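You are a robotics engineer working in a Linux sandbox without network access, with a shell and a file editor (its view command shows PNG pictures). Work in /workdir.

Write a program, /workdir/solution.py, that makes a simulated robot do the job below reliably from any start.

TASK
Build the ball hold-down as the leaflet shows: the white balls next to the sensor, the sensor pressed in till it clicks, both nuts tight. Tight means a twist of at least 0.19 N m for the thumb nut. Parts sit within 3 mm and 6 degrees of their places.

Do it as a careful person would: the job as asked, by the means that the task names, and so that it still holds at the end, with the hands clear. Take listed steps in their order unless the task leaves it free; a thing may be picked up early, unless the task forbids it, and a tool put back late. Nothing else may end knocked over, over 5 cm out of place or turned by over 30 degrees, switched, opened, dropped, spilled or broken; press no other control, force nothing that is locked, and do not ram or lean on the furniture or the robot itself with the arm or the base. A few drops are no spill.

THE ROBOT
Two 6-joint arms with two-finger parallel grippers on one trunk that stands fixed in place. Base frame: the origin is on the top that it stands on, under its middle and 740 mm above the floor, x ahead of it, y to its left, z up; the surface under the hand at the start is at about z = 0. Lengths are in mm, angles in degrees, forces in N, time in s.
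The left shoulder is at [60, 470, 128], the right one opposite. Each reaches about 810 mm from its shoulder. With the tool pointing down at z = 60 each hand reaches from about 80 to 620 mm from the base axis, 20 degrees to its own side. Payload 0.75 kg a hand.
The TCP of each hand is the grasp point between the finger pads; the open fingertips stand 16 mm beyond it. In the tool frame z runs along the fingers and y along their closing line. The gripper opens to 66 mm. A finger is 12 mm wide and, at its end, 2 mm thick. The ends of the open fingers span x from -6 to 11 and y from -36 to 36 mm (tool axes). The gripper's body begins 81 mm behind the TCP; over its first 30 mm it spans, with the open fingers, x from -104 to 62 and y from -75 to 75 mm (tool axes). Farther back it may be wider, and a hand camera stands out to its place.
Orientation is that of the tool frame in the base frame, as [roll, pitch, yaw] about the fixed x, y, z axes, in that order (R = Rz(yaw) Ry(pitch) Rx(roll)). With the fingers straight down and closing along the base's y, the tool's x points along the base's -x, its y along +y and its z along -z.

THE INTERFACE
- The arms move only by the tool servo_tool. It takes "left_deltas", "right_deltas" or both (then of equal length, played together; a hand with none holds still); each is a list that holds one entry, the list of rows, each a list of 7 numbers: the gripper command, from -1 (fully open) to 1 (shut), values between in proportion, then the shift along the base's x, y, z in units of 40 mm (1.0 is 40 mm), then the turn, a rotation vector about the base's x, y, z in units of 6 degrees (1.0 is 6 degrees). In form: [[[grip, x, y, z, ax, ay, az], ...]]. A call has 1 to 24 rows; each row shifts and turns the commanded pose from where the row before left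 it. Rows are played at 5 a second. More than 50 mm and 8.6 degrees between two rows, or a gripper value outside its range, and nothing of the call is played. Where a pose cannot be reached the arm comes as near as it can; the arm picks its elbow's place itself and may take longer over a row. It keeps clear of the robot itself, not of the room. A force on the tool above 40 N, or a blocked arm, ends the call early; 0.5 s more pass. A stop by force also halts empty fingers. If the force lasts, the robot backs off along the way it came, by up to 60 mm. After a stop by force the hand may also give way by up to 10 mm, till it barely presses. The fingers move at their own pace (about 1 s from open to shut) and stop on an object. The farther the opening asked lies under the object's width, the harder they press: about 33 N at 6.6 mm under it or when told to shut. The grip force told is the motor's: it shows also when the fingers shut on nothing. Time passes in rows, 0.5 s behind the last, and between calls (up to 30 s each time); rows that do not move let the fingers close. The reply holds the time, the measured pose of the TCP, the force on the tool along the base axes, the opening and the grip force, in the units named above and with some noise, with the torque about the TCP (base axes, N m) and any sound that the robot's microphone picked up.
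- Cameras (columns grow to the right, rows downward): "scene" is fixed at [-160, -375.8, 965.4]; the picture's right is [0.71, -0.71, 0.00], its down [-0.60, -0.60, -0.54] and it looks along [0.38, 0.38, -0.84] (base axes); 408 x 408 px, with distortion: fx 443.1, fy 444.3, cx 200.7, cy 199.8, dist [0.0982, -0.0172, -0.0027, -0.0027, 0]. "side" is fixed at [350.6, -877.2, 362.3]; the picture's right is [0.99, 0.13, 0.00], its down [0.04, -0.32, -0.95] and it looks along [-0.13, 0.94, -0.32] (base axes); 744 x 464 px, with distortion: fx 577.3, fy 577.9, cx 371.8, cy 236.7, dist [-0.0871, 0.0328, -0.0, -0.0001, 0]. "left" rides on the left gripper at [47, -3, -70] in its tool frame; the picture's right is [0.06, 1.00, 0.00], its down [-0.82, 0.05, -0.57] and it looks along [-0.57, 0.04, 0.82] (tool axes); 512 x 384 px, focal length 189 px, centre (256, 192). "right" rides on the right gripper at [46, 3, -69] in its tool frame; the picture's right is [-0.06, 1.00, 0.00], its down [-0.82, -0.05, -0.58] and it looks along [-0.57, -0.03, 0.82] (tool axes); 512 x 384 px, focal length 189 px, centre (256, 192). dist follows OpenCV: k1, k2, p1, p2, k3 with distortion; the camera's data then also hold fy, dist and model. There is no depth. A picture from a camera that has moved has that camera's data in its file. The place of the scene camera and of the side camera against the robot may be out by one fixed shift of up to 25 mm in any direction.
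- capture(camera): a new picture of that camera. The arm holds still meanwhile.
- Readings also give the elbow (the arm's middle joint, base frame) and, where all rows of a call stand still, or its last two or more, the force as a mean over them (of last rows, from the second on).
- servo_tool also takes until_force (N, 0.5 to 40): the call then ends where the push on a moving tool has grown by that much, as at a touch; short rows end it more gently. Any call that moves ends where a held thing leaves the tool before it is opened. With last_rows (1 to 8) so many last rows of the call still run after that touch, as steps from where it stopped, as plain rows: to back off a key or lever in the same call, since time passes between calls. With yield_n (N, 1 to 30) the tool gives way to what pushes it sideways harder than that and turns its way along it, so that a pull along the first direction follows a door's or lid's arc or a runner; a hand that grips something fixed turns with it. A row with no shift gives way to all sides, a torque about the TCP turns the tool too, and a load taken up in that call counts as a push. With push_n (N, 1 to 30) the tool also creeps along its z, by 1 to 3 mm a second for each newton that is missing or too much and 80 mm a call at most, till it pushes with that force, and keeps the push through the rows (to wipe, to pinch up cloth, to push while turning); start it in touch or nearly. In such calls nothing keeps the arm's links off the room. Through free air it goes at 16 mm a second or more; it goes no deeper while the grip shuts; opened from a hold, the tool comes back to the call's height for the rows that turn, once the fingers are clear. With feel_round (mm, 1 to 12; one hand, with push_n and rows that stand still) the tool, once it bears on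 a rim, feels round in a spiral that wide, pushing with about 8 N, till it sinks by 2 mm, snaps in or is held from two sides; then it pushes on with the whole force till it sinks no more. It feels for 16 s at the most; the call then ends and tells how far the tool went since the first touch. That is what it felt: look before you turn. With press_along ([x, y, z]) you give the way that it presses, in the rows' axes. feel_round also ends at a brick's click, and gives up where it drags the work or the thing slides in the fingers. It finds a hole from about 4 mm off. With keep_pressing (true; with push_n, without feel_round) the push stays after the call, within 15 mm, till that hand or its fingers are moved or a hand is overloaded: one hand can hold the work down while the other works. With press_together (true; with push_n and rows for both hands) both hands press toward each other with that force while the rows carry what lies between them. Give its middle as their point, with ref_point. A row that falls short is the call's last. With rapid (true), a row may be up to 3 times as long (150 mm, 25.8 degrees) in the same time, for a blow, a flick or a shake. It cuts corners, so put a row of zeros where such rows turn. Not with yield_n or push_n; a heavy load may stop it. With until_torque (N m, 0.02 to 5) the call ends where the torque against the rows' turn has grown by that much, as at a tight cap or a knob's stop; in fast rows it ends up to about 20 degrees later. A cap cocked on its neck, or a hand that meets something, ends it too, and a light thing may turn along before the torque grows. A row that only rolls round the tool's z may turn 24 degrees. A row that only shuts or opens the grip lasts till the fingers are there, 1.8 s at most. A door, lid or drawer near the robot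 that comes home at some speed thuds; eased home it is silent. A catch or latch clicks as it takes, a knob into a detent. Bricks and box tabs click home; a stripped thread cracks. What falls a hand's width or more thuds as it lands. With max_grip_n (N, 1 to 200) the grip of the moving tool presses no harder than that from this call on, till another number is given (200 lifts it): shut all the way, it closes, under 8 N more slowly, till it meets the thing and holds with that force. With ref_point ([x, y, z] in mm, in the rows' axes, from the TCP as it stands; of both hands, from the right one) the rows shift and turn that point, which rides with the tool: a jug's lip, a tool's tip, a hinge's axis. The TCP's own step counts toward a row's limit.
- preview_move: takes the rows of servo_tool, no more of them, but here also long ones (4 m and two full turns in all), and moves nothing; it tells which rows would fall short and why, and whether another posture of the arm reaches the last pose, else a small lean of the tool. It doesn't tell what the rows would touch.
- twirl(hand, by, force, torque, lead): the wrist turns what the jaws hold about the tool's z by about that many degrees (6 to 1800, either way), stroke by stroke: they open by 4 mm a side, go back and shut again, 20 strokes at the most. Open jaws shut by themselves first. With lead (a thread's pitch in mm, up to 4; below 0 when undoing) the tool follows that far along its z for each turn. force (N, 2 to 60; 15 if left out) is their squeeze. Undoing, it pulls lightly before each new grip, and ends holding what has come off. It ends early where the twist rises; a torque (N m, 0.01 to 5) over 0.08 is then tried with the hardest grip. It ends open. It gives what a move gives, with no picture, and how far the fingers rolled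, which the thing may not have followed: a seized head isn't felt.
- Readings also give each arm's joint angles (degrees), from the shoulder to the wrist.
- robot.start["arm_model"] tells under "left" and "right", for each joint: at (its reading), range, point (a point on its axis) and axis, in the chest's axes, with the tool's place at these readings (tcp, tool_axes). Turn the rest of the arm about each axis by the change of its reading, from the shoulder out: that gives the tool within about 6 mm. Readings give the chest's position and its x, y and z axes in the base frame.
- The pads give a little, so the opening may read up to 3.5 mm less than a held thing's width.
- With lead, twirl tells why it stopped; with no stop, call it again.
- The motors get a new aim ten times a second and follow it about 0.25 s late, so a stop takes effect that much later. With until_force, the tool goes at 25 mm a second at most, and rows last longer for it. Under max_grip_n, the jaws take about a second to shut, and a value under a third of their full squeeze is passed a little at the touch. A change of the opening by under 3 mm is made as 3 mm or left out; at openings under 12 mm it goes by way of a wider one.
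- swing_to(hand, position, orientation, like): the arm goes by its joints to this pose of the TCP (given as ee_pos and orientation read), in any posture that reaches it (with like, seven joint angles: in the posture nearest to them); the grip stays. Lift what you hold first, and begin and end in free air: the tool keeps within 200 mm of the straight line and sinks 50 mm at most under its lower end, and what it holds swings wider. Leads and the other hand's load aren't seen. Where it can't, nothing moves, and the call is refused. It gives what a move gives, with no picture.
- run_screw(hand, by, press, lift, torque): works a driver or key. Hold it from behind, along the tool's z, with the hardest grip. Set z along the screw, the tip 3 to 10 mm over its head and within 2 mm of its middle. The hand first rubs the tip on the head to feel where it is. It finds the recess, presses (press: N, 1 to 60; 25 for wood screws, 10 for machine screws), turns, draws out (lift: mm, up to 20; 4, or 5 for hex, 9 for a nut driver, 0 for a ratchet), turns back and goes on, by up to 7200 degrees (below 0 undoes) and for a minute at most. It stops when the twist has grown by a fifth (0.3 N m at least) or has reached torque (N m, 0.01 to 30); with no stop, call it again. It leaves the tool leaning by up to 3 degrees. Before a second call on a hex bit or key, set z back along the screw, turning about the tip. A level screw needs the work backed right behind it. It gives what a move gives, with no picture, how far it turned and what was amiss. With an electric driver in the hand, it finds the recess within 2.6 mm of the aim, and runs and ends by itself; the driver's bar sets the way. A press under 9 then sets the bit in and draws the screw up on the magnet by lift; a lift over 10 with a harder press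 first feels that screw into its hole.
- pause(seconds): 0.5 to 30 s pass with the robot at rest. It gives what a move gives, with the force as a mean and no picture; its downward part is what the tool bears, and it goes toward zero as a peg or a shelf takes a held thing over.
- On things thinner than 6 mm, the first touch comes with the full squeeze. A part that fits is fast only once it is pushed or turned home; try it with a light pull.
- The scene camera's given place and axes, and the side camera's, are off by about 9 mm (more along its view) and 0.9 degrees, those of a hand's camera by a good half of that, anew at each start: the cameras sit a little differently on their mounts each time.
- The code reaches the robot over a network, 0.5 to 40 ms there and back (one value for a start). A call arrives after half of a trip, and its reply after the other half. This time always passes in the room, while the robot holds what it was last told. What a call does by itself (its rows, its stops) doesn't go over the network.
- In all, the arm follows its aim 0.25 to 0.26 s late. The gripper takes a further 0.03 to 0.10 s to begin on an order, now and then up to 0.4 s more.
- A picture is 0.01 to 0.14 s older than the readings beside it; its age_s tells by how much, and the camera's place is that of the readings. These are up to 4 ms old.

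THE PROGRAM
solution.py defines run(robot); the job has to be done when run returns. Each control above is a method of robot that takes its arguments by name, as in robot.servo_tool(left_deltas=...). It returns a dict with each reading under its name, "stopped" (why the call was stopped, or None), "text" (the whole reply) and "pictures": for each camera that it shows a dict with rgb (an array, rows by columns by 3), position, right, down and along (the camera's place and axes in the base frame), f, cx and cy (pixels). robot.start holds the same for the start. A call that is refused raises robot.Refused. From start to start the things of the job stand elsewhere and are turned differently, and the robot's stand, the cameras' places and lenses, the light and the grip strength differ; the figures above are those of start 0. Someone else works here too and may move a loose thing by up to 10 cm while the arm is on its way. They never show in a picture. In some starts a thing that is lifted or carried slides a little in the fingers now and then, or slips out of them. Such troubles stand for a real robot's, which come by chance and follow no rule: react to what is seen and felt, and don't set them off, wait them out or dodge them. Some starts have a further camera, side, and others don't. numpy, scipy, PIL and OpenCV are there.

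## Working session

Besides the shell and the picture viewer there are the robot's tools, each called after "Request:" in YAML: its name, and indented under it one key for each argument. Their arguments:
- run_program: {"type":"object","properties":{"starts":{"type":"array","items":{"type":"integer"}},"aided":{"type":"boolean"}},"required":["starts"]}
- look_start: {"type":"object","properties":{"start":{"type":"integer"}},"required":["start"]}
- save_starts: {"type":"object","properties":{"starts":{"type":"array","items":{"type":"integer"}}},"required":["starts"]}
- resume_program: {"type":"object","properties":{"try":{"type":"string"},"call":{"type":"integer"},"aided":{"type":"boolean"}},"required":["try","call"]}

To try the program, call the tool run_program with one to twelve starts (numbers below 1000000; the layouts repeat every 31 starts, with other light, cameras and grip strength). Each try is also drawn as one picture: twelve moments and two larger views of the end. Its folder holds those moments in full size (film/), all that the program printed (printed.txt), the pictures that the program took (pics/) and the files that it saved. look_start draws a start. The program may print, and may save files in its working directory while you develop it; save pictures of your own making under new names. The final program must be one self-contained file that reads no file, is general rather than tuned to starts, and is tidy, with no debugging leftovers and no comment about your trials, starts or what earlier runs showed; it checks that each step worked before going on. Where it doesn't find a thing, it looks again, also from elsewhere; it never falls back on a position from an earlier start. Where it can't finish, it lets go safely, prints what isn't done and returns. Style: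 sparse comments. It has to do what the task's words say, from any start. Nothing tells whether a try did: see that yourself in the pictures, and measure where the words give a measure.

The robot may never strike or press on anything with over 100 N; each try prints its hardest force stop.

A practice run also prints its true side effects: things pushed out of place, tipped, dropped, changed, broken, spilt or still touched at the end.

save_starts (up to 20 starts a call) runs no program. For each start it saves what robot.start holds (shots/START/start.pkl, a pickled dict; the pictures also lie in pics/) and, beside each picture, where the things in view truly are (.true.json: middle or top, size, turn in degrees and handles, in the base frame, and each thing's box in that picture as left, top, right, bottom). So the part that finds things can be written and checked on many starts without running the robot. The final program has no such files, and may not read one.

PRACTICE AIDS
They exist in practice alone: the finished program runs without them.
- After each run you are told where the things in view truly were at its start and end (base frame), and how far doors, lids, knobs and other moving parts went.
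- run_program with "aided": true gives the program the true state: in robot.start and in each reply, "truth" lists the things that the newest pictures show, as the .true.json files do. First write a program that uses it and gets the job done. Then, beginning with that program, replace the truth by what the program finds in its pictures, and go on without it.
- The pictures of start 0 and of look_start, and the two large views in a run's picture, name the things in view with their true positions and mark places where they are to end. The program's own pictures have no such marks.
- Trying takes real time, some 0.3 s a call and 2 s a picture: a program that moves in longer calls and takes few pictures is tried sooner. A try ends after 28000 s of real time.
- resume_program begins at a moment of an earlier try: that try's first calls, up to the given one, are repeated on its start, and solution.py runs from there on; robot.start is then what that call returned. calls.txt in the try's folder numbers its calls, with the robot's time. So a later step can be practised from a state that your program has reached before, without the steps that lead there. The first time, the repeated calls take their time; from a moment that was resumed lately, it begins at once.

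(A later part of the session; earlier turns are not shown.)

```bash
cd /workdir; cat src/m4_plan.py src/m5_setup.py
```

```text
# ---------------------------------------------------------------- keeping clear

LEAFLET_HALF_WIDTH, LEAFLET_SLOPE = 225., .3
TABLE = grid((-40, 580), (-560, 560), TRAY_TOP, CHART_STEP)


def gripper_cloud(opening):
    points = []
    for depth in (0, 6, 13, 22, 32, 44, 58, 76):
        for y in np.linspace(opening / 2, opening / 2 + 2.5 + .5 * depth, 2 if depth < 30 else 4):
            for x in np.linspace(-4 - .17 * depth, 9 + .2 * depth, 2 if depth < 13 else 3):
                points += [[x, y, FINGERTIP - depth], [x, -y, FINGERTIP - depth]]
    camera = lattice([40, 62], [-22, 0, 22], [-80, -62])
    body = lattice(np.linspace(-104, 62, 7), np.linspace(-75, 75, 7), [-81])
    back = lattice(np.linspace(-120, 62, 6), [-70, -25, 25, 70], [-120, -155])
    back = back[(abs(back[:, 1]) > 50) | (back[:, 0] < -100) | (back[:, 0] > 50)]
    return np.vstack([points, camera, body, back, ring(45, -215, 8)])


def post_distance(X, xy, radius, top):
    return np.hypot(np.maximum(norm(X[..., :2] - xy[:2]) - radius, 0), np.maximum(X[..., 2] - top, 0))


def block_distance(X, frame, half_length, half_width, top):
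    flat = np.maximum(abs(frame.local(X)[..., :2]) - [half_length, half_width], 0)
    return np.hypot(norm(flat), np.maximum(X[..., 2] - top, 0))


def trunk_distance(X):
    lean = np.clip(X[..., 2] - 130, 0, None) * .3
    pole = np.hypot(X[..., 0] + lean, X[..., 1]) - 24
    posts = (0, 53, 46), (0, 42, 112), (470, 80, 150), (-470, 80, 150)
    return np.min([pole] + [post_distance(X, np.array([60 * (y != 0), y]), r, top) for y, r, top in posts], axis=0)


def leaflet_distance(X, leaflet):
    x, y, z = np.moveaxis(leaflet.local(X), -1, 0)
    gaps = np.stack([(LEAFLET_SLOPE * z - x) * .95, abs(y) - LEAFLET_HALF_WIDTH, z - 380], -1)
    return np.where((gaps > 0).any(-1), norm(np.maximum(gaps, 0)), gaps.max(-1))


class Room:
    """What stands on the table, as far as it is known."""

    def __init__(self):
        self.leaflet = Frame(np.array([400., 0., 0.]), 0.)
        self.carrier = None
        self.tray = None
        self.brown = np.zeros(TABLE.shape[:2], np.float32)
        self.things = []
        self.fitted = []

    def distance(self, X, ignore=()):
        """The least distance from each set of points (the last axis but one) to anything."""
        flat = X.reshape(-1, 3)
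        d = np.minimum(trunk_distance(flat), leaflet_distance(flat, self.leaflet))
        low = flat[:, 2] < 110
        near = flat[low]
        if len(near):
            gaps = [d[low]] + [near[:, 2]] * ("table" not in ignore)
            posts = [post for thing in self.things if thing not in ignore for post in thing.posts()]
            if self.carrier and "plate" not in ignore:
                gaps.append(block_distance(near, self.carrier, 106, 53, PLATE_TOP))
                gaps.append(block_distance(near, Frame(self.carrier.world(SOCKET), self.carrier.yaw), 19, 17, PLATE_TOP))
            if self.carrier and "studs" not in ignore:
                posts += [(stud, r, top) for stud in self.carrier.world(STUDS) for r, top in ((8, 39), (3, STUD_TOP))]
            if "fitted" not in ignore:
                posts += [post for thing in self.fitted for post in thing.placed(self.carrier).posts()]
            if self.tray and "tray" not in ignore:
                gaps.append(block_distance(near, self.tray, *TRAY, TRAY_TOP))
            lower, upper = near.min(0)[:2] - 60, near.max(0)[:2] + 60
            gaps += [post_distance(near, *post) for post in posts if ((post[0][:2] > lower) & (post[0][:2] < upper)).all()]
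            d[low] = np.min(gaps, axis=0)
        return d.reshape(X.shape[:-1]).min(-1)

    def clearance(self, arm, q, cloud, ignore=()):
        """How near the arm comes to anything. What is ignored is so only for the fingertips."""
        p, R = arm.fk(q)
        X = p[..., None, :] + cloud @ flip(R)
        wrist = p - arm.hand * R[..., 2]
        elbow = arm.shoulder + arm.upper * (turn(2, q[..., 0]) @ turn(1, q[..., 1] + arm.crank))[..., 2]
        forearm = wrist[..., None, :] + np.linspace(0, .6, 5)[:, None] * (elbow - wrist)[..., None, :]
        tips = cloud[:, 2] > -30
        return np.minimum(np.minimum(self.distance(X[..., tips, :], ignore), self.distance(X[..., ~tips, :]) - 3),
                          self.distance(forearm) - 40)

    def route(self, arm, goal, cloud, margin=22.):
        """A path through the joints' space that lifts or draws in as much as it needs to."""
        t = np.linspace(0, 1, 33)[:, None]
        ends = self.clearance(arm, np.array([arm.q, goal]), cloud)
        wanted = np.minimum(margin, np.minimum(ends[0] - 2 + 100 * t[:, 0], ends[1] - 2 + 100 * (1 - t[:, 0])))
        best = -np.inf, None
        for shoulder, elbow in ((0, 0), (-5, 0), (-10, 0), (-18, 5), (-25, 25), (-32, 15), (-40, 45), (-15, -10)):
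            bump = np.clip(np.minimum(t, 1 - t) * 4, 0, 1)
            progress = np.clip((t - .12) / .76, 0, 1) if shoulder else t
            lift = np.array([0, shoulder, elbow, 0, -(shoulder + elbow) / 2, 0]) * DEG
            path = arm.meant + progress * (goal - arm.meant) + np.sin(bump * np.pi / 2) * lift
            span = np.sort([arm.q, goal], axis=0)
            path = np.clip(path, np.minimum(arm.limits[:, 0] + arm.offset, span[0]),
                           np.maximum(arm.limits[:, 1] + arm.offset, span[1]))
            shortfall = (self.clearance(arm, path, cloud) - wanted).min()
            if shortfall > best[0]:
                best = shortfall, path
            if shortfall >= 0:
                break
        if best[0] < 6 - margin:
            raise Trouble("no clear way for the %s arm" % arm.name)
        return best[1]

    def open_table(self, view):
        """A test for the places where this view can show loose parts."""
        def usable(X):
            C, local = self.leaflet.local(view.C), self.leaflet.local(X)
            ahead, behind = LEAFLET_SLOPE * C[2] - C[0], local[..., 0] - LEAFLET_SLOPE * local[..., 2] + 8
            share = ahead / np.maximum(ahead + behind, 1)
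            screened = (behind > 0) & (abs(C[1] + share * (local[..., 1] - C[1])) < LEAFLET_HALF_WIDTH)
            covered = np.zeros(X.shape[:-1], bool)
            for z in (0, PLATE_TOP):
                x, y, _ = np.moveaxis(self.carrier.local(view.C + (X - view.C) * (view.C[2] - z) / (view.C[2] - X[..., 2:])), -1, 0)
                covered |= ((abs(x) < 112) & (abs(y) < 59)) | ((abs(x - 128) < 23) & (abs(y) < 23))
            bases = np.min([norm(X[..., :2] - [60, y]) - 75 for y in (-470, 470)] + [norm(X[..., :2]) - 58], axis=0)
            on_table = (X[..., 0] > -110) & (X[..., 0] < 680) & (abs(X[..., 1]) < 640)
            return on_table & ~screened & ~covered & (bases > 0)
        return usable

    def follow_carrier(self, view, held=None, reach=25.):
        """The carrier as this picture shows it, or None if it is not within reach of where it was."""
        seen = reach <= 25 and locate_carrier(view, self.carrier, self.fitted, held, .62)
        if not seen:
            rough = spot_plate(view)[1]
            frames = [Frame(frame.world([shift, 0, 0]), frame.yaw) for shift in range(-56, 57, 14)
                      for frame in ([self.carrier, rough.facing(self.carrier.yaw)] if rough else [self.carrier])]
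            fits = [locate_carrier(view, frame, self.fitted, held, .45) for frame in frames
                    if norm(frame.origin - self.carrier.origin) < reach]
            seen = max(filter(None, fits), key=lambda fit: fit.score, default=None)
        if seen:
            self.carrier = Frame(at(seen.p, PLATE_TOP), seen.yaw)
        return seen

    def forget(self, thing):
        self.things = [other for other in self.things if other is not thing]

    def follow_tray(self, view):
        (top, seen), (foot, _) = view.chart(view.warm, TABLE), view.chart(view.warm, TABLE * [1, 1, 0])
        seen &= self.open_table(view)(TABLE) & (view.slant(TABLE) < 1.3)
        change = .6 * seen * ((np.minimum(top, foot) > .2) - self.brown)
        self.brown += change
        if abs(change).sum() > 40:
            score, frame = best_match(self.brown, TABLE, tray_pattern, np.arange(0, 180, 3) * DEG)
            self.tray = Frame(at(frame.origin, 0), frame.yaw) if score > .2 else None

    def update(self, view):
        """Brings the loose parts in line with a picture."""
        usable = self.open_table(view)
        self.follow_tray(view)
        found = detect(view, usable, self.things, self.tray)

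        def plain(X):
            return view.sees(X) & (view.slant(X) < 1.1) & usable(X)

        def apart(a, b):
            return norm(view.ground(view.project(b.p), a.p[2]) - a.p) if a.kind == b.kind else np.inf

        for known in list(self.things):
            match = min(found, key=lambda thing: apart(known, thing), default=None)
            if match and apart(known, match) < 18:
                found.remove(match)
                known.trust = min(known.trust + 1, 3)
                if match.seen_from < 1.3 * known.seen_from or apart(known, match) > 8:
                    known.p, known.R, known.seen_from = match.p, match.R, match.seen_from
            elif plain(known.p + ring(20)).all():
                known.trust -= 1
                if known.trust <= 0:
                    self.things.remove(known)
        self.things += found

# ---------------------------------------------------------------- getting to know the place

SEARCH_SPOTS = lattice([80, 240, 400, 560], np.linspace(-475, 475, 6), [0])


class Bench:
    """The two arms and what they have seen."""

    def __init__(self, robot):
        self.arms = [Arm(robot, "left"), Arm(robot, "right")]
        self.room = Room()
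        self.busy = None

    def home(self, arm):
        p = np.array([270., 450 * arm.side, 260.])
        return arm.ik(p, attitude(-arm.side * np.pi / 2))

    def travel(self, arm, goal, load=None):
        if self.busy not in (None, arm):
            self.travel(self.busy, self.home(self.busy))
        self.busy = arm
        cloud = gripper_cloud(arm.opening)
        cloud = cloud if load is None else np.vstack([cloud, load])
        for _ in range(3):
            if arm.follow(arm.paced(self.room.route(arm, goal, cloud))):
                return
            if load is not None:
                break
        raise Trouble("the %s arm was stopped on its way" % arm.name)

    def lift(self, arm, height):
        p, R = arm.pose()
        for share in (1., .6, .3):
            if arm.allowed(arm.ik(p + share * height * UP, R)):
                return arm.line(p + share * height * UP, R)

    def look_from(self, arm, q):
        self.travel(arm, q)
        return arm.capture()

    def survey(self, arm, x):
        views = []
        for y in (450, 310, 170, 40):
            q = arm.ik(np.array([x, y * arm.side, 260.]), attitude(-arm.side * np.pi / 2))
            if arm.allowed(q):
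                views.append(self.look_from(arm, q))
        return views

    def viewpoints(self, arm, target, distances):
        """Joint angles with which the hand's camera has the target in plain view."""
        yaw, tilt, side, distance = lattice(np.arange(-90, 91, 30), [-15, 5, 25], [-18, 0, 18], distances).T
        R = attitude(arm.bearing(target) + yaw * DEG, tilt * DEG, side * DEG)
        offset = arm.mount[0] + distance[:, None] * [-.12, 0, 1]
        q = arm.ik(target - np.einsum("nij,nj->ni", R, offset), R)
        q = q[arm.allowed(q)]
        return q[self.room.clearance(arm, q, gripper_cloud(OPEN)) > 45] if len(q) else q

    def varied_views(self, arm, target, count):
        q, chosen = self.viewpoints(arm, target, [200, 290]), []
        while len(chosen) < min(count, len(q)):
            spread = norm((q[:, None] - np.array(chosen or [q.mean(0)])) * [1, 2, 1.5, 1.5, 1.5, .6])
            chosen.append(q[spread.min(1).argmax()])
        return [self.look_from(arm, q) for q in sorted(chosen, key=lambda q: q[5] * arm.side)]

    def overlook(self, target, distance, roll=0.):
        """A picture of the target from as straight above as may be; failing that, from where the hand is."""
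        choices = []
        for arm in self.arms:
            for q in self.viewpoints(arm, target, [distance]):
                tilt = np.arccos(-arm.fk(q)[1][2, 2])
                choices.append((tilt + .15 * abs(q[5] - roll) + .25 * (arm is not self.busy), arm, q))
        if not choices:
            return self.busy.capture()
        _, arm, q = min(choices, key=lambda choice: choice[0])
        arm.opening = OPEN
        return self.look_from(arm, q)

    def find_carrier_again(self):
        """Gives a picture of the carrier from above."""
        for distance, roll in ((220., 0.), (220., .5), (290., 1.), (290., -1.), (220., -.5)):
            before = self.room.carrier.origin
            view = self.overlook(before, distance, roll)
            if self.room.follow_carrier(view, reach=160.) and norm(self.room.carrier.origin - before) < 20:
                return view
        raise Trouble("the carrier is not in sight")

    def get_bearings(self, x):
        """Looks over the table and calibrates both arms on the carrier. Gives the pictures, if they agree."""
        left, right = self.arms
        self.travel(left, self.home(left))
        views = self.survey(right, x) + self.survey(left, x)
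        score, carrier = max(map(spot_plate, views), key=lambda found: found[0])
        if score < .1:
            return None
        self.room.carrier = carrier
        foot = max(self.room.leaflet.origin[0], carrier.world(rectangle(106, 53))[:, 0].max() + 20)
        self.room.leaflet = Frame(np.array([foot, 0., 0.]))
        for arm in self.arms:
            views += self.varied_views(arm, carrier.origin, 7)
        frames = [spot_plate(view)[1] for view in views]
        sightings = [frame and plate_sighting(view, frame.facing(carrier.yaw)) for view, frame in zip(views, frames)]
        sightings = [sighting for sighting in sightings if sighting]
        if min(sum(sighting[0].arm is arm for sighting in sightings) for arm in self.arms) < 3:
            return None
        corrections, self.room.carrier, misfit = calibrate(self.arms, sightings, carrier)
        log("cal", len(misfit), np.percentile(misfit, [50, 85, 100]))  #dev
        if np.percentile(misfit, 85) > 3:
            return None
        for arm, correction in zip(self.arms, corrections):
            arm.recalibrate(correction)
        return views

    def set_up(self):
        views = self.get_bearings(270.) or self.get_bearings(230.) or self.get_bearings(290.)
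        if not views:
            raise Trouble("the carrier is not seen well enough")
        for view in views:
            view.place()
        self.room.carrier = toward_bracket(self.room.carrier, views)
        self.room.leaflet = spot_leaflet(views, self.room.carrier) or self.room.leaflet
        for view in views:
            self.room.follow_tray(view)
        for view in views:
            self.room.update(view)
```

```bash
cd /workdir; cat src/m6_handle.py
```

```text
# ---------------------------------------------------------------- picking up and putting down

YAWS = np.arange(-180, 180, 10) * DEG
BOTH_WAYS = np.array([0, np.pi])
SIDES = np.array([0, -10, 10, -20, 20]) * DEG
HOVER = 50.
TIPS_BELOW = {"cup": 5.5, "steel": 6., "white": 6., "nut": 3., "sensor": 5., "cover": 8.}


@dataclass
class Goal:
    """Where a part's origin is to go, and the yaws that it may have there."""
    p: np.ndarray
    ignore: tuple
    yaws: np.ndarray = None
    tilts: tuple = (0, 10, 20, 30, -12, -22, -32)
    lying: bool = False
    place: np.ndarray = None
    hover: float = HOVER


@dataclass
class Plan:
    cost: float
    arm: Arm = None
    thing: Thing = None
    goal: Goal = None
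    seat: np.ndarray = None
    pick: np.ndarray = None
    places: np.ndarray = None


def seat_for(kind, tilt):
    """Where in the tool's frame a part's origin is gripped."""
    lean = np.sin(tilt)
    return np.array([2.5 + 4 * lean, 0, FINGERTIP - (TIPS_BELOW[kind] - (5.5 - 4 * abs(lean)) * abs(lean)) / np.cos(tilt)])


def fan(yaws, tilts, sides=0.):
    return attitude(*lattice(*map(np.atleast_1d, (yaws, tilts, sides))).T)


def styles(thing, goal):
    """Ways to carry a part to a goal: its seat in the hand, the attitudes for picking, those for placing."""
    kind = thing.kind
    if kind in BALLS:
        tilts = np.array([0, 15, 30, 42, -15]) * DEG
        yield seat_for(kind, 0.), fan(YAWS[::2], tilts), fan(YAWS[::2], tilts)
    elif thing.upright:
        for tilt in np.array(goal.tilts) * DEG:
            picks = thing.yaw + BOTH_WAYS if kind == "cover" else YAWS
            yield seat_for(kind, tilt), fan(picks, tilt), fan(YAWS if goal.yaws is None else goal.yaws, tilt)
    elif goal.lying:
        for way, tilt in lattice(BOTH_WAYS, np.array([0, 20, -20]) * DEG):
            yield seat_for(kind, tilt), fan(thing.yaw + way, tilt, SIDES), fan(goal.yaws + way, tilt)
    else:
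        for way, tilt in [(0, t * DEG) for t in (40, 45, 50, 55)] + [(np.pi, -t * DEG) for t in (45, 40, 35)]:
            yield seat_for(kind, 0.), fan(thing.yaw + way, tilt, SIDES), fan(YAWS, tilt - np.sign(tilt) * np.pi / 2)


class Hands(Bench):
    """Carries parts about. held is the part in the busy arm's hand, with its pose in the tool's frame."""
    held = plan = None

    def stance(self, arm, p, attitudes, seat, opening, ignore, hover=HOVER):
        """The cost and the attitude of the best way to have the seat at p."""
        heights = np.array([0, 12, hover])[:, None, None] * UP
        q = arm.ik(p - attitudes @ seat + heights, np.broadcast_to(attitudes, (3,) + attitudes.shape))
        possible = arm.allowed(q).all(0)
        if not possible.any():
            return np.inf, None
        q, attitudes = q[:, possible], attitudes[possible]
        clear = self.room.clearance(arm, q, gripper_cloud(opening), ignore).min(0)
        tilt = np.arccos(np.clip(-attitudes[:, 2, 2], -1, 1)) / DEG
        stretch = np.maximum(50 - (q[1, :, 2] - arm.crank) / DEG, 0)
        cost = .15 * tilt + 30 / np.maximum(clear, .1) + .4 * stretch + 2 * abs(q[0, :, 3]) + .6 * abs(q[0, :, 5]) ** 2
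        cost[clear < 1] = np.inf
        return cost.min(), attitudes[cost.argmin()] if np.isfinite(cost.min()) else None

    def pick_stance(self, arm, thing, attitudes, seat):
        ignore = (thing, "table", "tray") if thing.kind in BALLS and thing.p[2] > 18 else (thing, "table")
        return self.stance(arm, thing.p, attitudes, seat, WIDTH[thing.kind] + 13, ignore)

    def place_stance(self, arm, kind, goal, attitudes, seat):
        return self.stance(arm, goal.p, attitudes, seat, WIDTH[kind] + 7, goal.ignore, goal.hover)

    def best_plan(self, things, goals, arms=None):
        best, known = Plan(np.inf), {}
        for arm, thing in product(arms or self.arms, things):
            for i, goal in enumerate(goals):
                for j, (seat, picks, places) in enumerate(styles(thing, goal)):
                    key = arm, i, j, thing.upright, thing.kind == "cover" and thing
                    if key not in known:
                        known[key] = self.place_stance(arm, thing.kind, goal, places, seat)[0]
                    cost = known[key] + 2 * (arm is not self.busy) + 3 * (thing.trust < 2)
                    if cost < best.cost:
                        key = arm, thing, j
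                        if key not in known:
                            known[key] = self.pick_stance(arm, thing, picks, seat)
                        if cost + known[key][0] < best.cost:
                            best = Plan(cost + known[key][0], arm, thing, goal, seat, known[key][1], places)
        return best

    def check_hold(self):
        if not self.busy.holds(self.held.kind):
            raise Trouble("the %s is not in the hand" % NAMES[self.held.kind])

    def inspect_hold(self, view):
        """Measures how the part sits between the fingers."""
        p, R = view.tool
        held = Thing(self.held.kind, p + R @ self.held.p, R @ self.held.R)
        end_on = held.kind == "cup" and (view.C - held.p) @ held.R[:, 2] > np.cos(21 * DEG) * norm(view.C - held.p)
        thing, fit = fit_thing(view, held, lambda x: (held.p + R @ x[:3], exp_rot(R @ x[3:]) @ held.R),
                               [2.5, 1, 1.5, .004, .004 if end_on else .08, .01], (10, 6, 3, 2, 1.5))
        mark("hand", x=fit.x, support=fit.support, held=vars(self.held))  #dev
        if fit.support > .5:
            self.held = Thing(held.kind, (thing.p - p) @ R, R.T @ thing.R)
        if thing.R[2, 2] < np.cos(18 * DEG):
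            raise Trouble("the %s has turned between the fingers" % NAMES[held.kind])
        if held.kind == "nut" and self.held.p[2] > FINGERTIP + 1:
            raise Trouble("the nut hangs by its edge")

    def righted(self, R):
        """The attitude near R in which the held part stands straight."""
        return exp_rot(R[:, 1] * (np.cross((R @ self.held.R)[:, 2], UP) @ R[:, 1])) @ R

    def sight(self, arm, q, thing):
        """A close picture of a loose part, and the part as that shows it."""
        expected = thing.p
        view = self.look_from(arm, q)
        self.room.update(view)
        close, fit = fit_standing(view, thing, (8, 5, 3, 2, 1.5), 4.)
        mark("close", kind=thing.kind, upright=thing.upright, p=close.p, was=thing.p, support=fit.support)  #dev
        if fit.support > .5 and looks_like(view, close) and norm((close.p - expected)[:2]) < 20:
            return view, close
        if norm(thing.p - expected) < 5:
            self.room.forget(thing)
        raise Trouble("the %s is not where it was seen" % NAMES[thing.kind])

    def pinpoint(self, arm, q, thing):
        """Measures a part from q. A ball, on the table or the tray, takes two pictures to tell which."""
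        rolled = [q + np.eye(6)[5] * angle for angle in (-1.1, 1.1) if thing.kind in BALLS]
        rolled = [r for r in rolled if arm.allowed(r) and self.room.clearance(arm, r, gripper_cloud(OPEN)) > 12]
        sights = [self.sight(arm, pose, thing) for pose in sorted(rolled, key=lambda r: abs(r[5] - arm.q[5]))[:1] + [q]]

        def doubt(z):
            spots = [view.ground(view.project(close.p), z) for view, close in sights]
            return norm(spots[0] - spots[-1]) + .2 * abs(z - sights[-1][1].p[2])

        low = HEIGHT[thing.kind] if thing.upright else LYING_HEIGHT
        view, close = sights[-1]
        mark("level", kind=thing.kind, doubts=[doubt(low), doubt(ON_TRAY)], count=len(sights))  #dev
        level = min(low, ON_TRAY if thing.kind in BALLS else low + TRAY_TOP, key=doubt)
        thing.p, thing.R = view.ground(view.project(close.p), level), close.R

    def pick(self, plan):
        """Looks at the part from above, then takes it. Gives False if what it sees calls for a new plan."""
        arm, thing, R, name = plan.arm, plan.thing, plan.pick, NAMES[plan.thing.kind]
        arm.opening, planned = OPEN, replace(thing)
        self.pinpoint(arm, arm.ik(thing.p - R @ plan.seat + HOVER * UP, R), thing)
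        turned = wrap(thing.yaw - planned.yaw)
        turned = wrap(2 * turned) / 2 if thing.kind == "cover" else turned * (not thing.upright)
        R = turn(2, turned) @ R
        if abs(turned) > 25 * DEG or thing.upright != planned.upright or self.pick_stance(arm, thing, R[None], plan.seat)[1] is None:
            return False
        p = thing.p - R @ plan.seat
        arm.opening = WIDTH[thing.kind] + 13
        arm.reach(p + (thing.posts()[0][2] - thing.p[2] + 12) * UP, R, 3.)
        if not arm.reach(p, R, 1.8):
            raise Trouble("the fingers did not get down to the %s" % name)
        there, axes = arm.pose()
        arm.grip(0.)
        if not arm.holds(thing.kind):
            arm.grip(WIDTH[thing.kind] + 13)
            raise Trouble("the fingers missed the %s" % name)
        self.room.forget(thing)
        self.held, self.plan = Thing(thing.kind, (thing.p - there) @ axes * [1, 0, 1], axes.T @ thing.R), plan
        arm.line(p + HOVER * UP, R)
        self.check_hold()
        return True

    def carry(self, plan):
        """Brings the held part over its goal, and gives the tool's attitude for it."""
        arm, held = plan.arm, self.held
        cost, R = self.place_stance(arm, held.kind, plan.goal, plan.places, held.p)
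        if not np.isfinite(cost):
            raise Trouble("there is no room to put the %s down" % NAMES[held.kind])
        self.travel(arm, arm.ik(plan.goal.p - R @ held.p + plan.goal.hover * UP, R), held.world(BULK[held.kind]))
        self.check_hold()
        return R

    def let_go(self, spare=7., lift=HOVER):
        self.busy.grip(max(self.busy.width, WIDTH[self.held.kind]) + spare)
        self.held = None
        self.lift(self.busy, lift)

    def set_down(self, plan):
        arm, R = plan.arm, self.carry(plan)
        if not plan.goal.lying and self.held.kind not in BALLS:
            R = self.righted(R)
        p = plan.goal.p - R @ self.held.p
        arm.reach(p + 9 * UP, R, 3.)
        arm.line(p - 4 * UP, R, 5., touching=True)
        thing = Thing(self.held.kind, plan.goal.p, R @ self.held.R, trust=2)
        thing.R = turn(2, thing.yaw) @ (LYING if plan.goal.lying else np.eye(3))
        self.let_go(14.)
        self.room.things.append(thing)

    def empty_hand(self):
        """Raises the busy hand, and stands what it still holds on a free spot of the table."""
        arm, plan = self.busy, self.plan
        self.lift(arm, max(0., 100 - arm.pose()[0][2]))
        if self.held:
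            arm.grip(0.)
        if self.held and arm.holds(self.held.kind):
            kind = self.held.kind
            for spot in self.free_spots(kind, arm.pose()[0]):
                goal = Goal(at(spot, LYING_HEIGHT) if plan.goal.lying else spot, ("table",), lying=plan.goal.lying)
                if np.isfinite(self.place_stance(arm, kind, goal, plan.places, self.held.p)[0]):
                    return self.set_down(replace(plan, goal=goal))
            raise Trouble("there is no free spot for the %s" % NAMES[kind])
        self.held = None
        arm.grip(OPEN)

    def free_spots(self, kind, near, ignore=None):
        """Places with room for a part, the roomiest and nearest first."""
        X = lattice(np.arange(110, 471, 30), np.arange(-420, 421, 30), [HEIGHT[kind]])
        room = self.room.distance(X[:, None] * [1, 1, 0] + 8 * UP, (ignore, "table"))
        wanted = 120 if kind == "cover" else 42
        cost = norm(X - near) / 60 + 300 / np.maximum(room - wanted + 12, 1)
        return X[room > wanted][np.argsort(cost[room > wanted])]

    def staging(self, thing, goals):
        """A plan that puts a part down where, or turned so that, it can be taken to one of the goals."""
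        best = Plan(np.inf)
        spots = self.free_spots(thing.kind, (thing.p + 2 * goals[0].p) / 3 if thing.upright else thing.p, thing)
        for count, spot in enumerate(spots[:60]):
            for yaw in YAWS[18::3] if thing.kind == "cover" else [0.]:
                first = self.best_plan([thing], [Goal(spot, ("table",), yaw + BOTH_WAYS if thing.kind == "cover" else None)])
                if first.cost < best.cost:
                    first.cost += self.best_plan([Thing(thing.kind, spot, turn(2, yaw), trust=2)], goals).cost
                    best = min(best, first, key=lambda plan: plan.cost)
            if best.arm and count >= 5:
                break
        if not best.arm and not thing.upright:
            for spot in spots[:8]:
                yaws = self.arms[int(spot[1] < 0)].bearing(spot) + np.array([-115, 115]) * DEG
                plan = self.best_plan([thing], [Goal(at(spot, LYING_HEIGHT), ("table",), yaws, lying=True)])
                best = min(best, plan, key=lambda plan: plan.cost)
        return best

    def fetch(self, kind, goals):
        """Ends with a part of this kind in a hand that can take it to one of the goals. Gives that plan."""
        for _ in range(6):
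            things = [thing for thing in self.room.things if thing.kind == kind]
            if not things:
                raise DeadEnd("no %s is in sight" % NAMES[kind])
            plan = self.best_plan([thing for thing in things if thing.upright], goals)
            if plan.arm:
                if self.pick(plan):
                    return plan
                continue
            plan = min((self.staging(thing, goals) for thing in things), key=lambda plan: plan.cost)
            if not plan.arm:
                for thing in things:
                    self.room.update(self.overlook(thing.p, 180.))
                break
            log("relay", kind, plan.arm.name, plan.thing.p, plan.goal.p, plan.goal.lying)  #dev
            if self.pick(plan):
                self.set_down(plan)
        raise DeadEnd("the %s cannot be brought to its place" % NAMES[kind])
```

```bash
cd /workdir; cat src/m7_job.py
```

```text
# ---------------------------------------------------------------- building the parts in

PLACES = {"cup": HOLES + 5 * UP, "steel": HOLES[:4] - 3 * UP, "white": HOLES[4:] - 3 * UP,
          "sensor": [SOCKET + 10 * UP], "cover": [29 * UP], "nut": STUDS + 32 * UP}
BALL_DROP = 20.
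STUD_MOUTH = 36.5


class Fitter(Hands):
    """Takes the held part from above its place into it."""
    sensor_clicked = False

    def take_aim(self, plan, R, height):
        """Looks at the carrier and the held part from just above the goal. Gives the carrier as seen."""
        for lift in (height, height + 45):
            plan.arm.reach(self.room.carrier.world(plan.goal.place) - R @ self.held.p + lift * UP, R, 4.)
            view = plan.arm.capture()
            self.check_hold()
            carrier = self.room.follow_carrier(view, self.held)
            if carrier:
                if self.held.kind not in BALLS:
                    self.inspect_hold(view)
                return carrier
        raise Trouble("the carrier is not where it was")

    def tip_in(self, arm, R, foot, mouth, depth):
        """Tips the held part so that one edge of its foot dips into a hole, slides it to the wall and rights it."""
        high = np.cross(R[:, 1], UP)
        high *= np.sign(high @ (mouth - arm.shoulder))
        tipped = exp_rot(np.cross(high, UP) * 8 * DEG) @ R
        start = mouth + 2.5 * high
        arm.reach(start + 6 * UP - tipped @ foot, tipped, 2.5)
        arm.aim(foot, start, 1.)
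        path = [arm.meant]
        for p, axes, pace in ((start - 3 * UP, tipped, 3.), (mouth - 2.5 * high - 6 * UP, tipped, 3.),
                              (mouth - 9 * UP, R, 4.), (mouth - (depth + 2) * UP, R, 4.)):
            path += list(arm.paced(arm.straight(path[-1], p - axes @ foot, axes), pace))
        arm.follow(path[1:], touching=True)
        log("in", arm.point(foot) - mouth)  #dev
        return (mouth - arm.point(foot))[2] > .5 * depth

    def work_down(self, arm, R, foot, mouth, depth, circles=0):
        """Lowers the held part from the mouth by about depth. Where it is held up, it circles under a light push."""
        arm.reach(mouth + 3.5 * UP - R @ foot, R, 1.5)
        arm.aim(foot, mouth, .6)
        sunk, stalls = (mouth - arm.point(foot))[2], 0
        p, R = arm.fk(arm.meant)
        mouth_meant = p + R @ foot + sunk * UP
        trail = [arm.point(foot) - mouth]  #dev
        while sunk < depth - 2.5 and stalls < circles + 2:
            level = mouth_meant - min(max(sunk, -1) + (7 if stalls == 1 else 5), depth + 4) * UP
            path = list(arm.paced(arm.straight(arm.meant, level - R @ foot, R), 3.))
            for a in np.arange(1, 17) * np.pi / 8 if stalls > 1 else []:
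                radius = 1.6 * stalls * min(1, a, 6.4 - a)
                turned = turn(2, .4 * DEG * radius * np.sin(2 * a)) @ R
                path.append(arm.ik(level + radius * turn(2, a)[:, 0] - turned @ foot, turned))
            arm.follow(path, touching=True)
            self.check_hold()
            before, sunk = max(sunk, -1), (mouth - arm.point(foot))[2]
            stalls = stalls + 1 if sunk < before + 1.5 else 0
            trail.append(arm.point(foot) - mouth)  #dev
        log("down", self.held.kind, *np.array(trail) @ R * [1, 1, -1])  #dev
        return sunk >= depth - 4.5

    def fit_cup(self, plan, R):
        for _ in range(4):
            mouth = self.take_aim(plan, R, 26.).world(at(plan.goal.place, 0))
            if self.tip_in(plan.arm, self.righted(R), self.held.world([0, 0, -17]), mouth, 12.):
                return self.let_go()
        raise Trouble("the cup does not go in")

    def fit_ball(self, plan, R):
        """Lowers the ball until the cup's rim centres it, and lets it slip from the fingers."""
        arm = plan.arm
        over = self.take_aim(plan, R, BALL_DROP + 18).world(plan.goal.place + BALL_DROP * UP)
        arm.reach(over + 4 * UP - R @ self.held.p, R, 2.)
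        arm.aim(self.held.p, over, 1.)
        p, R = arm.fk(arm.meant)
        arm.line(p + (over - arm.point(self.held.p) - 2 * UP)[2] * UP, R, 3., touching=True)
        self.check_hold()
        log("drop", arm.point(self.held.p) - over)  #dev
        self.let_go(4.)

    def fit_sensor(self, plan, R):
        arm = plan.arm
        arm.clicked = False
        for _ in range(5):
            mouth = self.take_aim(plan, R, 28.).world(SOCKET)
            if self.work_down(arm, self.righted(R), self.held.world([0, 0, -28]), mouth, 14., 2):
                for push in (15, 22):
                    if not arm.clicked:
                        arm.press(push)
                        log("pressed", push, arm.point(self.held.world([0, 0, -28])) - mouth, arm.clicked)  #dev
                self.sensor_clicked = arm.clicked
                return self.let_go(7., plan.goal.hover)
        raise Trouble("the sensor does not go in")

    def click_sensor_home(self):
        """Presses on the sensor's top with shut fingers, unless it has clicked already."""
        tips = seat_for("sensor", 0.) + TIPS_BELOW["sensor"] * UP
        for push in (20, 26, 30):
            if self.sensor_clicked:
                return
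            top = self.room.carrier.world(SOCKET + 20 * UP)
            stances = {arm: self.stance(arm, top + 4 * UP, fan(YAWS, 0.), tips, 0., ("fitted",), 30.) for arm in self.arms}
            arm = min(self.arms, key=lambda arm: stances[arm][0])
            cost, R = stances[arm]
            if not np.isfinite(cost):
                break
            arm.opening, arm.clicked = OPEN, False
            carrier = self.room.follow_carrier(self.look_from(arm, arm.ik(top + 30 * UP - R @ tips, R)))
            top = carrier.world(SOCKET + 20 * UP) if carrier else top
            arm.grip(4.)
            arm.reach(top + 8 * UP - R @ tips, R)
            arm.aim(tips, top)
            arm.line(top - R @ tips, R, 4., touching=True)
            arm.press(push)
            log("pushed", push, arm.point(tips) - top, arm.clicked)  #dev
            self.sensor_clicked = arm.clicked
            self.lift(arm, HOVER)
        if not self.sensor_clicked:
            print("not done: the sensor was not heard to click")

    def fit_cover(self, plan, R):
        for _ in range(5):
            carrier = self.take_aim(plan, R, 32.)
            yaw = Frame(carrier.p, carrier.yaw).facing(Thing("cover", None, R @ self.held.R).yaw).yaw
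            R = turn(2, yaw) @ self.held.R.T
            if self.work_down(plan.arm, R, self.held.world([0, 0, -15]), carrier.world(STUD_MOUTH * UP), 20.5, 2):
                return self.let_go(12., plan.goal.hover)
        raise Trouble("the cover does not go onto the studs")

    def fit_nut(self, plan, R):
        for probe in ((0, 0), (0, 0), (1.3, 0), (-1.3, 0), (0, 1.3), (0, -1.3)):
            mouth = self.take_aim(plan, R, 18.).world(at(plan.goal.place, STUD_MOUTH)) + R @ at(probe, 0)
            if self.work_down(plan.arm, self.righted(R), self.held.world([0, 0, -7]), mouth, 10.5):
                return self.let_go(12., plan.goal.hover)
        raise Trouble("the nut does not go onto the stud")


# ---------------------------------------------------------------- the nuts

ON_AXIS, ON_PADS = np.array([0., 0., 13.]), np.array([2.5, 0., 12.5])
NUT_OPENING = 36.
SEATED_NUT, LOOSE_NUT = PLATE_TOP + 26, PLATE_TOP + 32.5
ROLL_FRICTION = .04
FREE, SNUG, TIGHT, AMPLY_TIGHT = .075, .09, .22, .26


class Screwer(Fitter):
    """Turns a nut down stroke by stroke with the wrist. Twists are in N m."""

    def above(self, arm, p, roll):
        return np.r_[arm.ik(p + ON_AXIS, attitude(0.))[:5], roll]

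    def sweep(self, arm, p):
        """The first and the last roll of the longest stroke that this arm has room for round a nut at p."""
        rolls = np.arange(-150, 151, 10) * DEG
        poses = np.array([self.above(arm, p, roll) for roll in rolls])
        clear = self.room.clearance(arm, poses, gripper_cloud(NUT_OPENING), ("plate", "studs", "fitted")) > 5
        clear &= arm.allowed(poses) & arm.allowed(self.above(arm, p + 24 * UP, 0.))
        runs = [run for run in np.split(rolls, np.flatnonzero(np.diff(clear)) + 1) if clear[rolls == run[0]]]
        run = max(runs, key=len, default=[0.])
        return run[0], run[-1]

    def grasp_nut(self, arm, nut, seat):
        """Centres the open fingers on a nut on its stud and shuts them. Keeps the nut's place up to date."""
        for _ in range(3):
            view = arm.capture()
            self.room.follow_carrier(view)
            seen, fit = fit_standing(view, nut, (12, 8, 5, 3, 2, 1.5), 2.5)
            if fit.support < .45:
                raise Trouble("the nut is not seen on its stud")
            nut.p = view.ground(view.project(seen.p), np.clip(.6 * nut.p[2] + .4 * seen.p[2], SEATED_NUT, LOOSE_NUT))
            R = arm.fk(self.above(arm, nut.p, arm.meant[5]))[1]
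            error = arm.point(seat) - nut.p
            if norm(error[:2]) > 3 or abs(error[2]) > 1.7 or arm.pose()[1][2, 2] > -np.cos(1.6 * DEG):
                arm.reach(nut.p - R @ seat, R, 1.7, 12.)
            if norm(error) < 8 and abs(arm.point(seat) - nut.p)[2] < 3:
                break
        arm.aim(seat, nut.p)
        arm.grip(0.)
        if not arm.holds("nut"):
            raise Trouble("the fingers miss the nut")

    def run_down(self, arm, last):
        """Turns the nut until the stroke ends. Tells whether it went freely all the way."""
        start, width, eased = arm.pose()[0], arm.width, arm.meant[5] + 6 * DEG
        for roll in np.linspace(eased, last, 2 + int((last - eased) / (76 * DEG))):
            free = arm.roll(roll, 8., holding=True, **({} if roll == eased else {"until_torque": .07}))
            if not free or arm.twist > FREE + ROLL_FRICTION or width - arm.width > 1 or norm(arm.pose()[0] - start) > 5.5:
                return False
        return True

    def draw_up(self, arm):
        """Turns the nut on in small steps, until the fingers have slipped over a ridge. Gives the twist that it took."""
        twists, best, start = [0.], 0., arm.pose()[0]
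        while len(twists) < (13 if best > SNUG else 6) and norm(arm.pose()[0] - start) < 4 and arm.holds("nut"):
            arm.roll(arm.meant[5] + 3 * DEG, holding=True)
            twists.append(arm.twist - ROLL_FRICTION)
            best = max(best, np.mean(twists[-2:]))
            if best > TIGHT and np.mean(twists[-2:]) < best - .07:
                break
        log("twists", *("%.2f" % t for t in twists[1:]), "best %.3f" % best, truths("nut"))  #dev
        return best

    def make_tight(self, arm, nut, roll):
        """Draws the nut up with fresh grips. Gives the greatest twist that it took."""
        best = 0.
        for count in range(6):
            arm.roll(roll + 7 * count * DEG)
            self.grasp_nut(arm, nut, ON_PADS)
            best = max(best, self.draw_up(arm))
            arm.grip(NUT_OPENING)
            if best < SNUG or best > AMPLY_TIGHT or (best > TIGHT and count >= 2):
                break
        return best

    def screw_down(self, part):
        """Gives the twist that the nut took in the end."""
        nut = part.placed(self.room.carrier)
        sweeps = {arm: self.sweep(arm, at(nut.p, SEATED_NUT)) for arm in self.arms}
        arm = max(self.arms, key=lambda arm: np.ptp(sweeps[arm]) - norm(nut.p - arm.shoulder) / 300)
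        first, last = sweeps[arm]
        if last - first < 75 * DEG:
            raise Trouble("there is no room to turn the nut")
        arm.opening = NUT_OPENING
        self.travel(arm, self.above(arm, nut.p + 24 * UP, first))
        nut = part.placed(self.room.carrier) if self.room.follow_carrier(arm.capture()) else nut
        for _ in range(4 + int(20 * np.pi / (last - first))):
            self.grasp_nut(arm, nut, ON_AXIS)
            free = self.run_down(arm, last)
            log("stroke", arm.name, "%.0f..%.0f z %.1f" % (first / DEG, arm.q[5] / DEG, nut.p[2]), arm.point(ON_AXIS) - nut.p, "T %.2f" % arm.twist, arm.width, truths("carrier"))  #dev
            nut.p[2] -= (arm.q[5] - first) / (2 * np.pi)
            part.p[2] = nut.p[2] - PLATE_TOP
            arm.grip(NUT_OPENING)
            twist = 0. if free else self.make_tight(arm, nut, np.clip(arm.meant[5] - 30 * DEG, first, last - 72 * DEG))
            if twist > SNUG:
                self.lift(arm, HOVER)
                if nut.p[2] > SEATED_NUT + 3.5:
                    raise Trouble("the nut sticks above its seat")
                return twist
            arm.roll(first)
        raise Trouble("the nut does not come down to its seat")


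# ---------------------------------------------------------------- the job

class Job(Screwer):
    def vacant(self, kind):
        taken = [thing.p for thing in self.room.fitted if thing.kind == kind]
        return [place for place in PLACES[kind] if all(norm((p - place)[:2]) > 1 for p in taken)]

    def lacking(self, kind):
        return sum(thing.kind == kind for thing in self.room.things) < len(self.vacant(kind))

    def confirm(self, view, kind, place):
        """Counts a part as built in if the picture shows it in its place."""
        part = Thing(kind, np.array(place), np.eye(3))
        self.room.fitted.append(part)
        carrier = self.room.follow_carrier(view)
        if not (carrier and sits_there(view, Thing(kind, carrier.world(place), carrier.R))):
            self.room.fitted.remove(part)
        return part in self.room.fitted

    def take_stock(self, kind, near, roll):
        """Finds the carrier and the parts of this kind again, beginning near a point."""
        self.room.update(self.overlook(at(near, 0), 240., roll))
        view = self.find_carrier_again()
        for place in self.vacant(kind):
            self.confirm(view, kind, place)
        self.room.update(view)
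        for spot in sorted(SEARCH_SPOTS, key=lambda spot: norm(spot - near)):
            if self.lacking(kind):
                self.room.update(self.overlook(spot, 240., roll))

    def goals(self, kind):
        wishes = {"cup": dict(ignore=("plate",)),
                  "sensor": dict(ignore=("plate",), hover=33., tilts=(0, 10, 20, -12)),
                  "cover": dict(ignore=("plate", "fitted"), hover=35., yaws=self.room.carrier.yaw + BOTH_WAYS),
                  "nut": dict(ignore=("plate", "studs"), hover=24., tilts=(0, 10, 20, -12, -22))}.get(kind, dict(ignore=("plate", "fitted")))
        rise = BALL_DROP * UP * (kind in BALLS)
        return [Goal(self.room.carrier.world(place + rise), place=place, **wishes) for place in self.vacant(kind)]

    def fill(self, kind):
        """Builds in all parts of a kind."""
        install = {"cup": self.fit_cup, "sensor": self.fit_sensor, "cover": self.fit_cover,
                   "nut": self.fit_nut}.get(kind, self.fit_ball)
        upset, rolls = self.lacking(kind), [0., 1.3, -1.3]
        for _ in range(len(PLACES[kind]) + 10):
            try:
                if upset:
                    near = self.busy.pose()[0]
                    self.empty_hand()
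                    self.take_stock(kind, near, rolls[0])
                if self.vacant(kind):
                    plan = self.fetch(kind, self.goals(kind))
                    mark("fetched", kind=kind, arm=plan.arm.name, place=plan.goal.place, state=dump_state(self))  #dev
                    install(plan, self.carry(plan))
                    if not self.confirm(plan.arm.capture(), kind, plan.goal.place):
                        raise Trouble("the %s is not seen in its place" % NAMES[kind])
                if not self.vacant(kind):
                    return
                upset = False
            except Trouble as trouble:
                print(trouble)
                log("TROUBLE", trouble, self.busy.name, self.busy.pose()[0], self.busy.width, self.busy.reply["stopped"])  #dev
                mark("trouble", text=str(trouble), state=dump_state(self))  #dev
                upset, rolls = True, rolls[isinstance(trouble, DeadEnd):]
                if not rolls:
                    break
        raise Trouble("gave up on the %s" % NAMES[kind])

    def tighten(self, nut):
        for _ in range(4):
            try:
                if self.screw_down(nut) > TIGHT:
                    return True
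            except Trouble as trouble:
                print(trouble)
                log("TROUBLE", trouble, self.busy.name, self.busy.pose()[0], self.busy.width, self.busy.reply["stopped"])  #dev
                self.busy.grip(NUT_OPENING)
                self.lift(self.busy, HOVER)
                self.find_carrier_again()
        return False

    def tighten_nuts(self):
        if not all([self.tighten(thing) for thing in self.room.fitted[::-1] if thing.kind == "nut"]):
            raise Trouble("a nut did not take the full twist")

    def steps(self):
        return [("finding the carrier", self.set_up),
                ("the cups", partial(self.fill, "cup")),
                ("the steel balls", partial(self.fill, "steel")),
                ("the white balls", partial(self.fill, "white")),
                ("the sensor", partial(self.fill, "sensor")),
                ("pressing the sensor home", self.click_sensor_home),
                ("the cover", partial(self.fill, "cover")),
                ("the nuts", partial(self.fill, "nut")),
                ("tightening the nuts", self.tighten_nuts)]

    def stand_clear(self):
        self.empty_hand()
        for arm in sorted(self.arms, key=lambda arm: arm is not self.busy):
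            self.travel(arm, self.home(arm))


def run(robot):
    job = Job(robot)
    steps = job.steps()
    try:
        while steps:
            steps[0][1]()
            mark("state", kind=steps[0][0], state=dump_state(job))  #dev
            log(steps[0][0], truths("carrier"))  #dev
            steps.pop(0)
    except (Trouble, robot.Refused) as trouble:
        print(trouble)
    try:
        job.stand_clear()
    except (Trouble, robot.Refused) as trouble:
        print("not done: standing clear,", trouble)
    print("not done: " + ", ".join(name for name, _ in steps) if steps else "all steps gone through")
```

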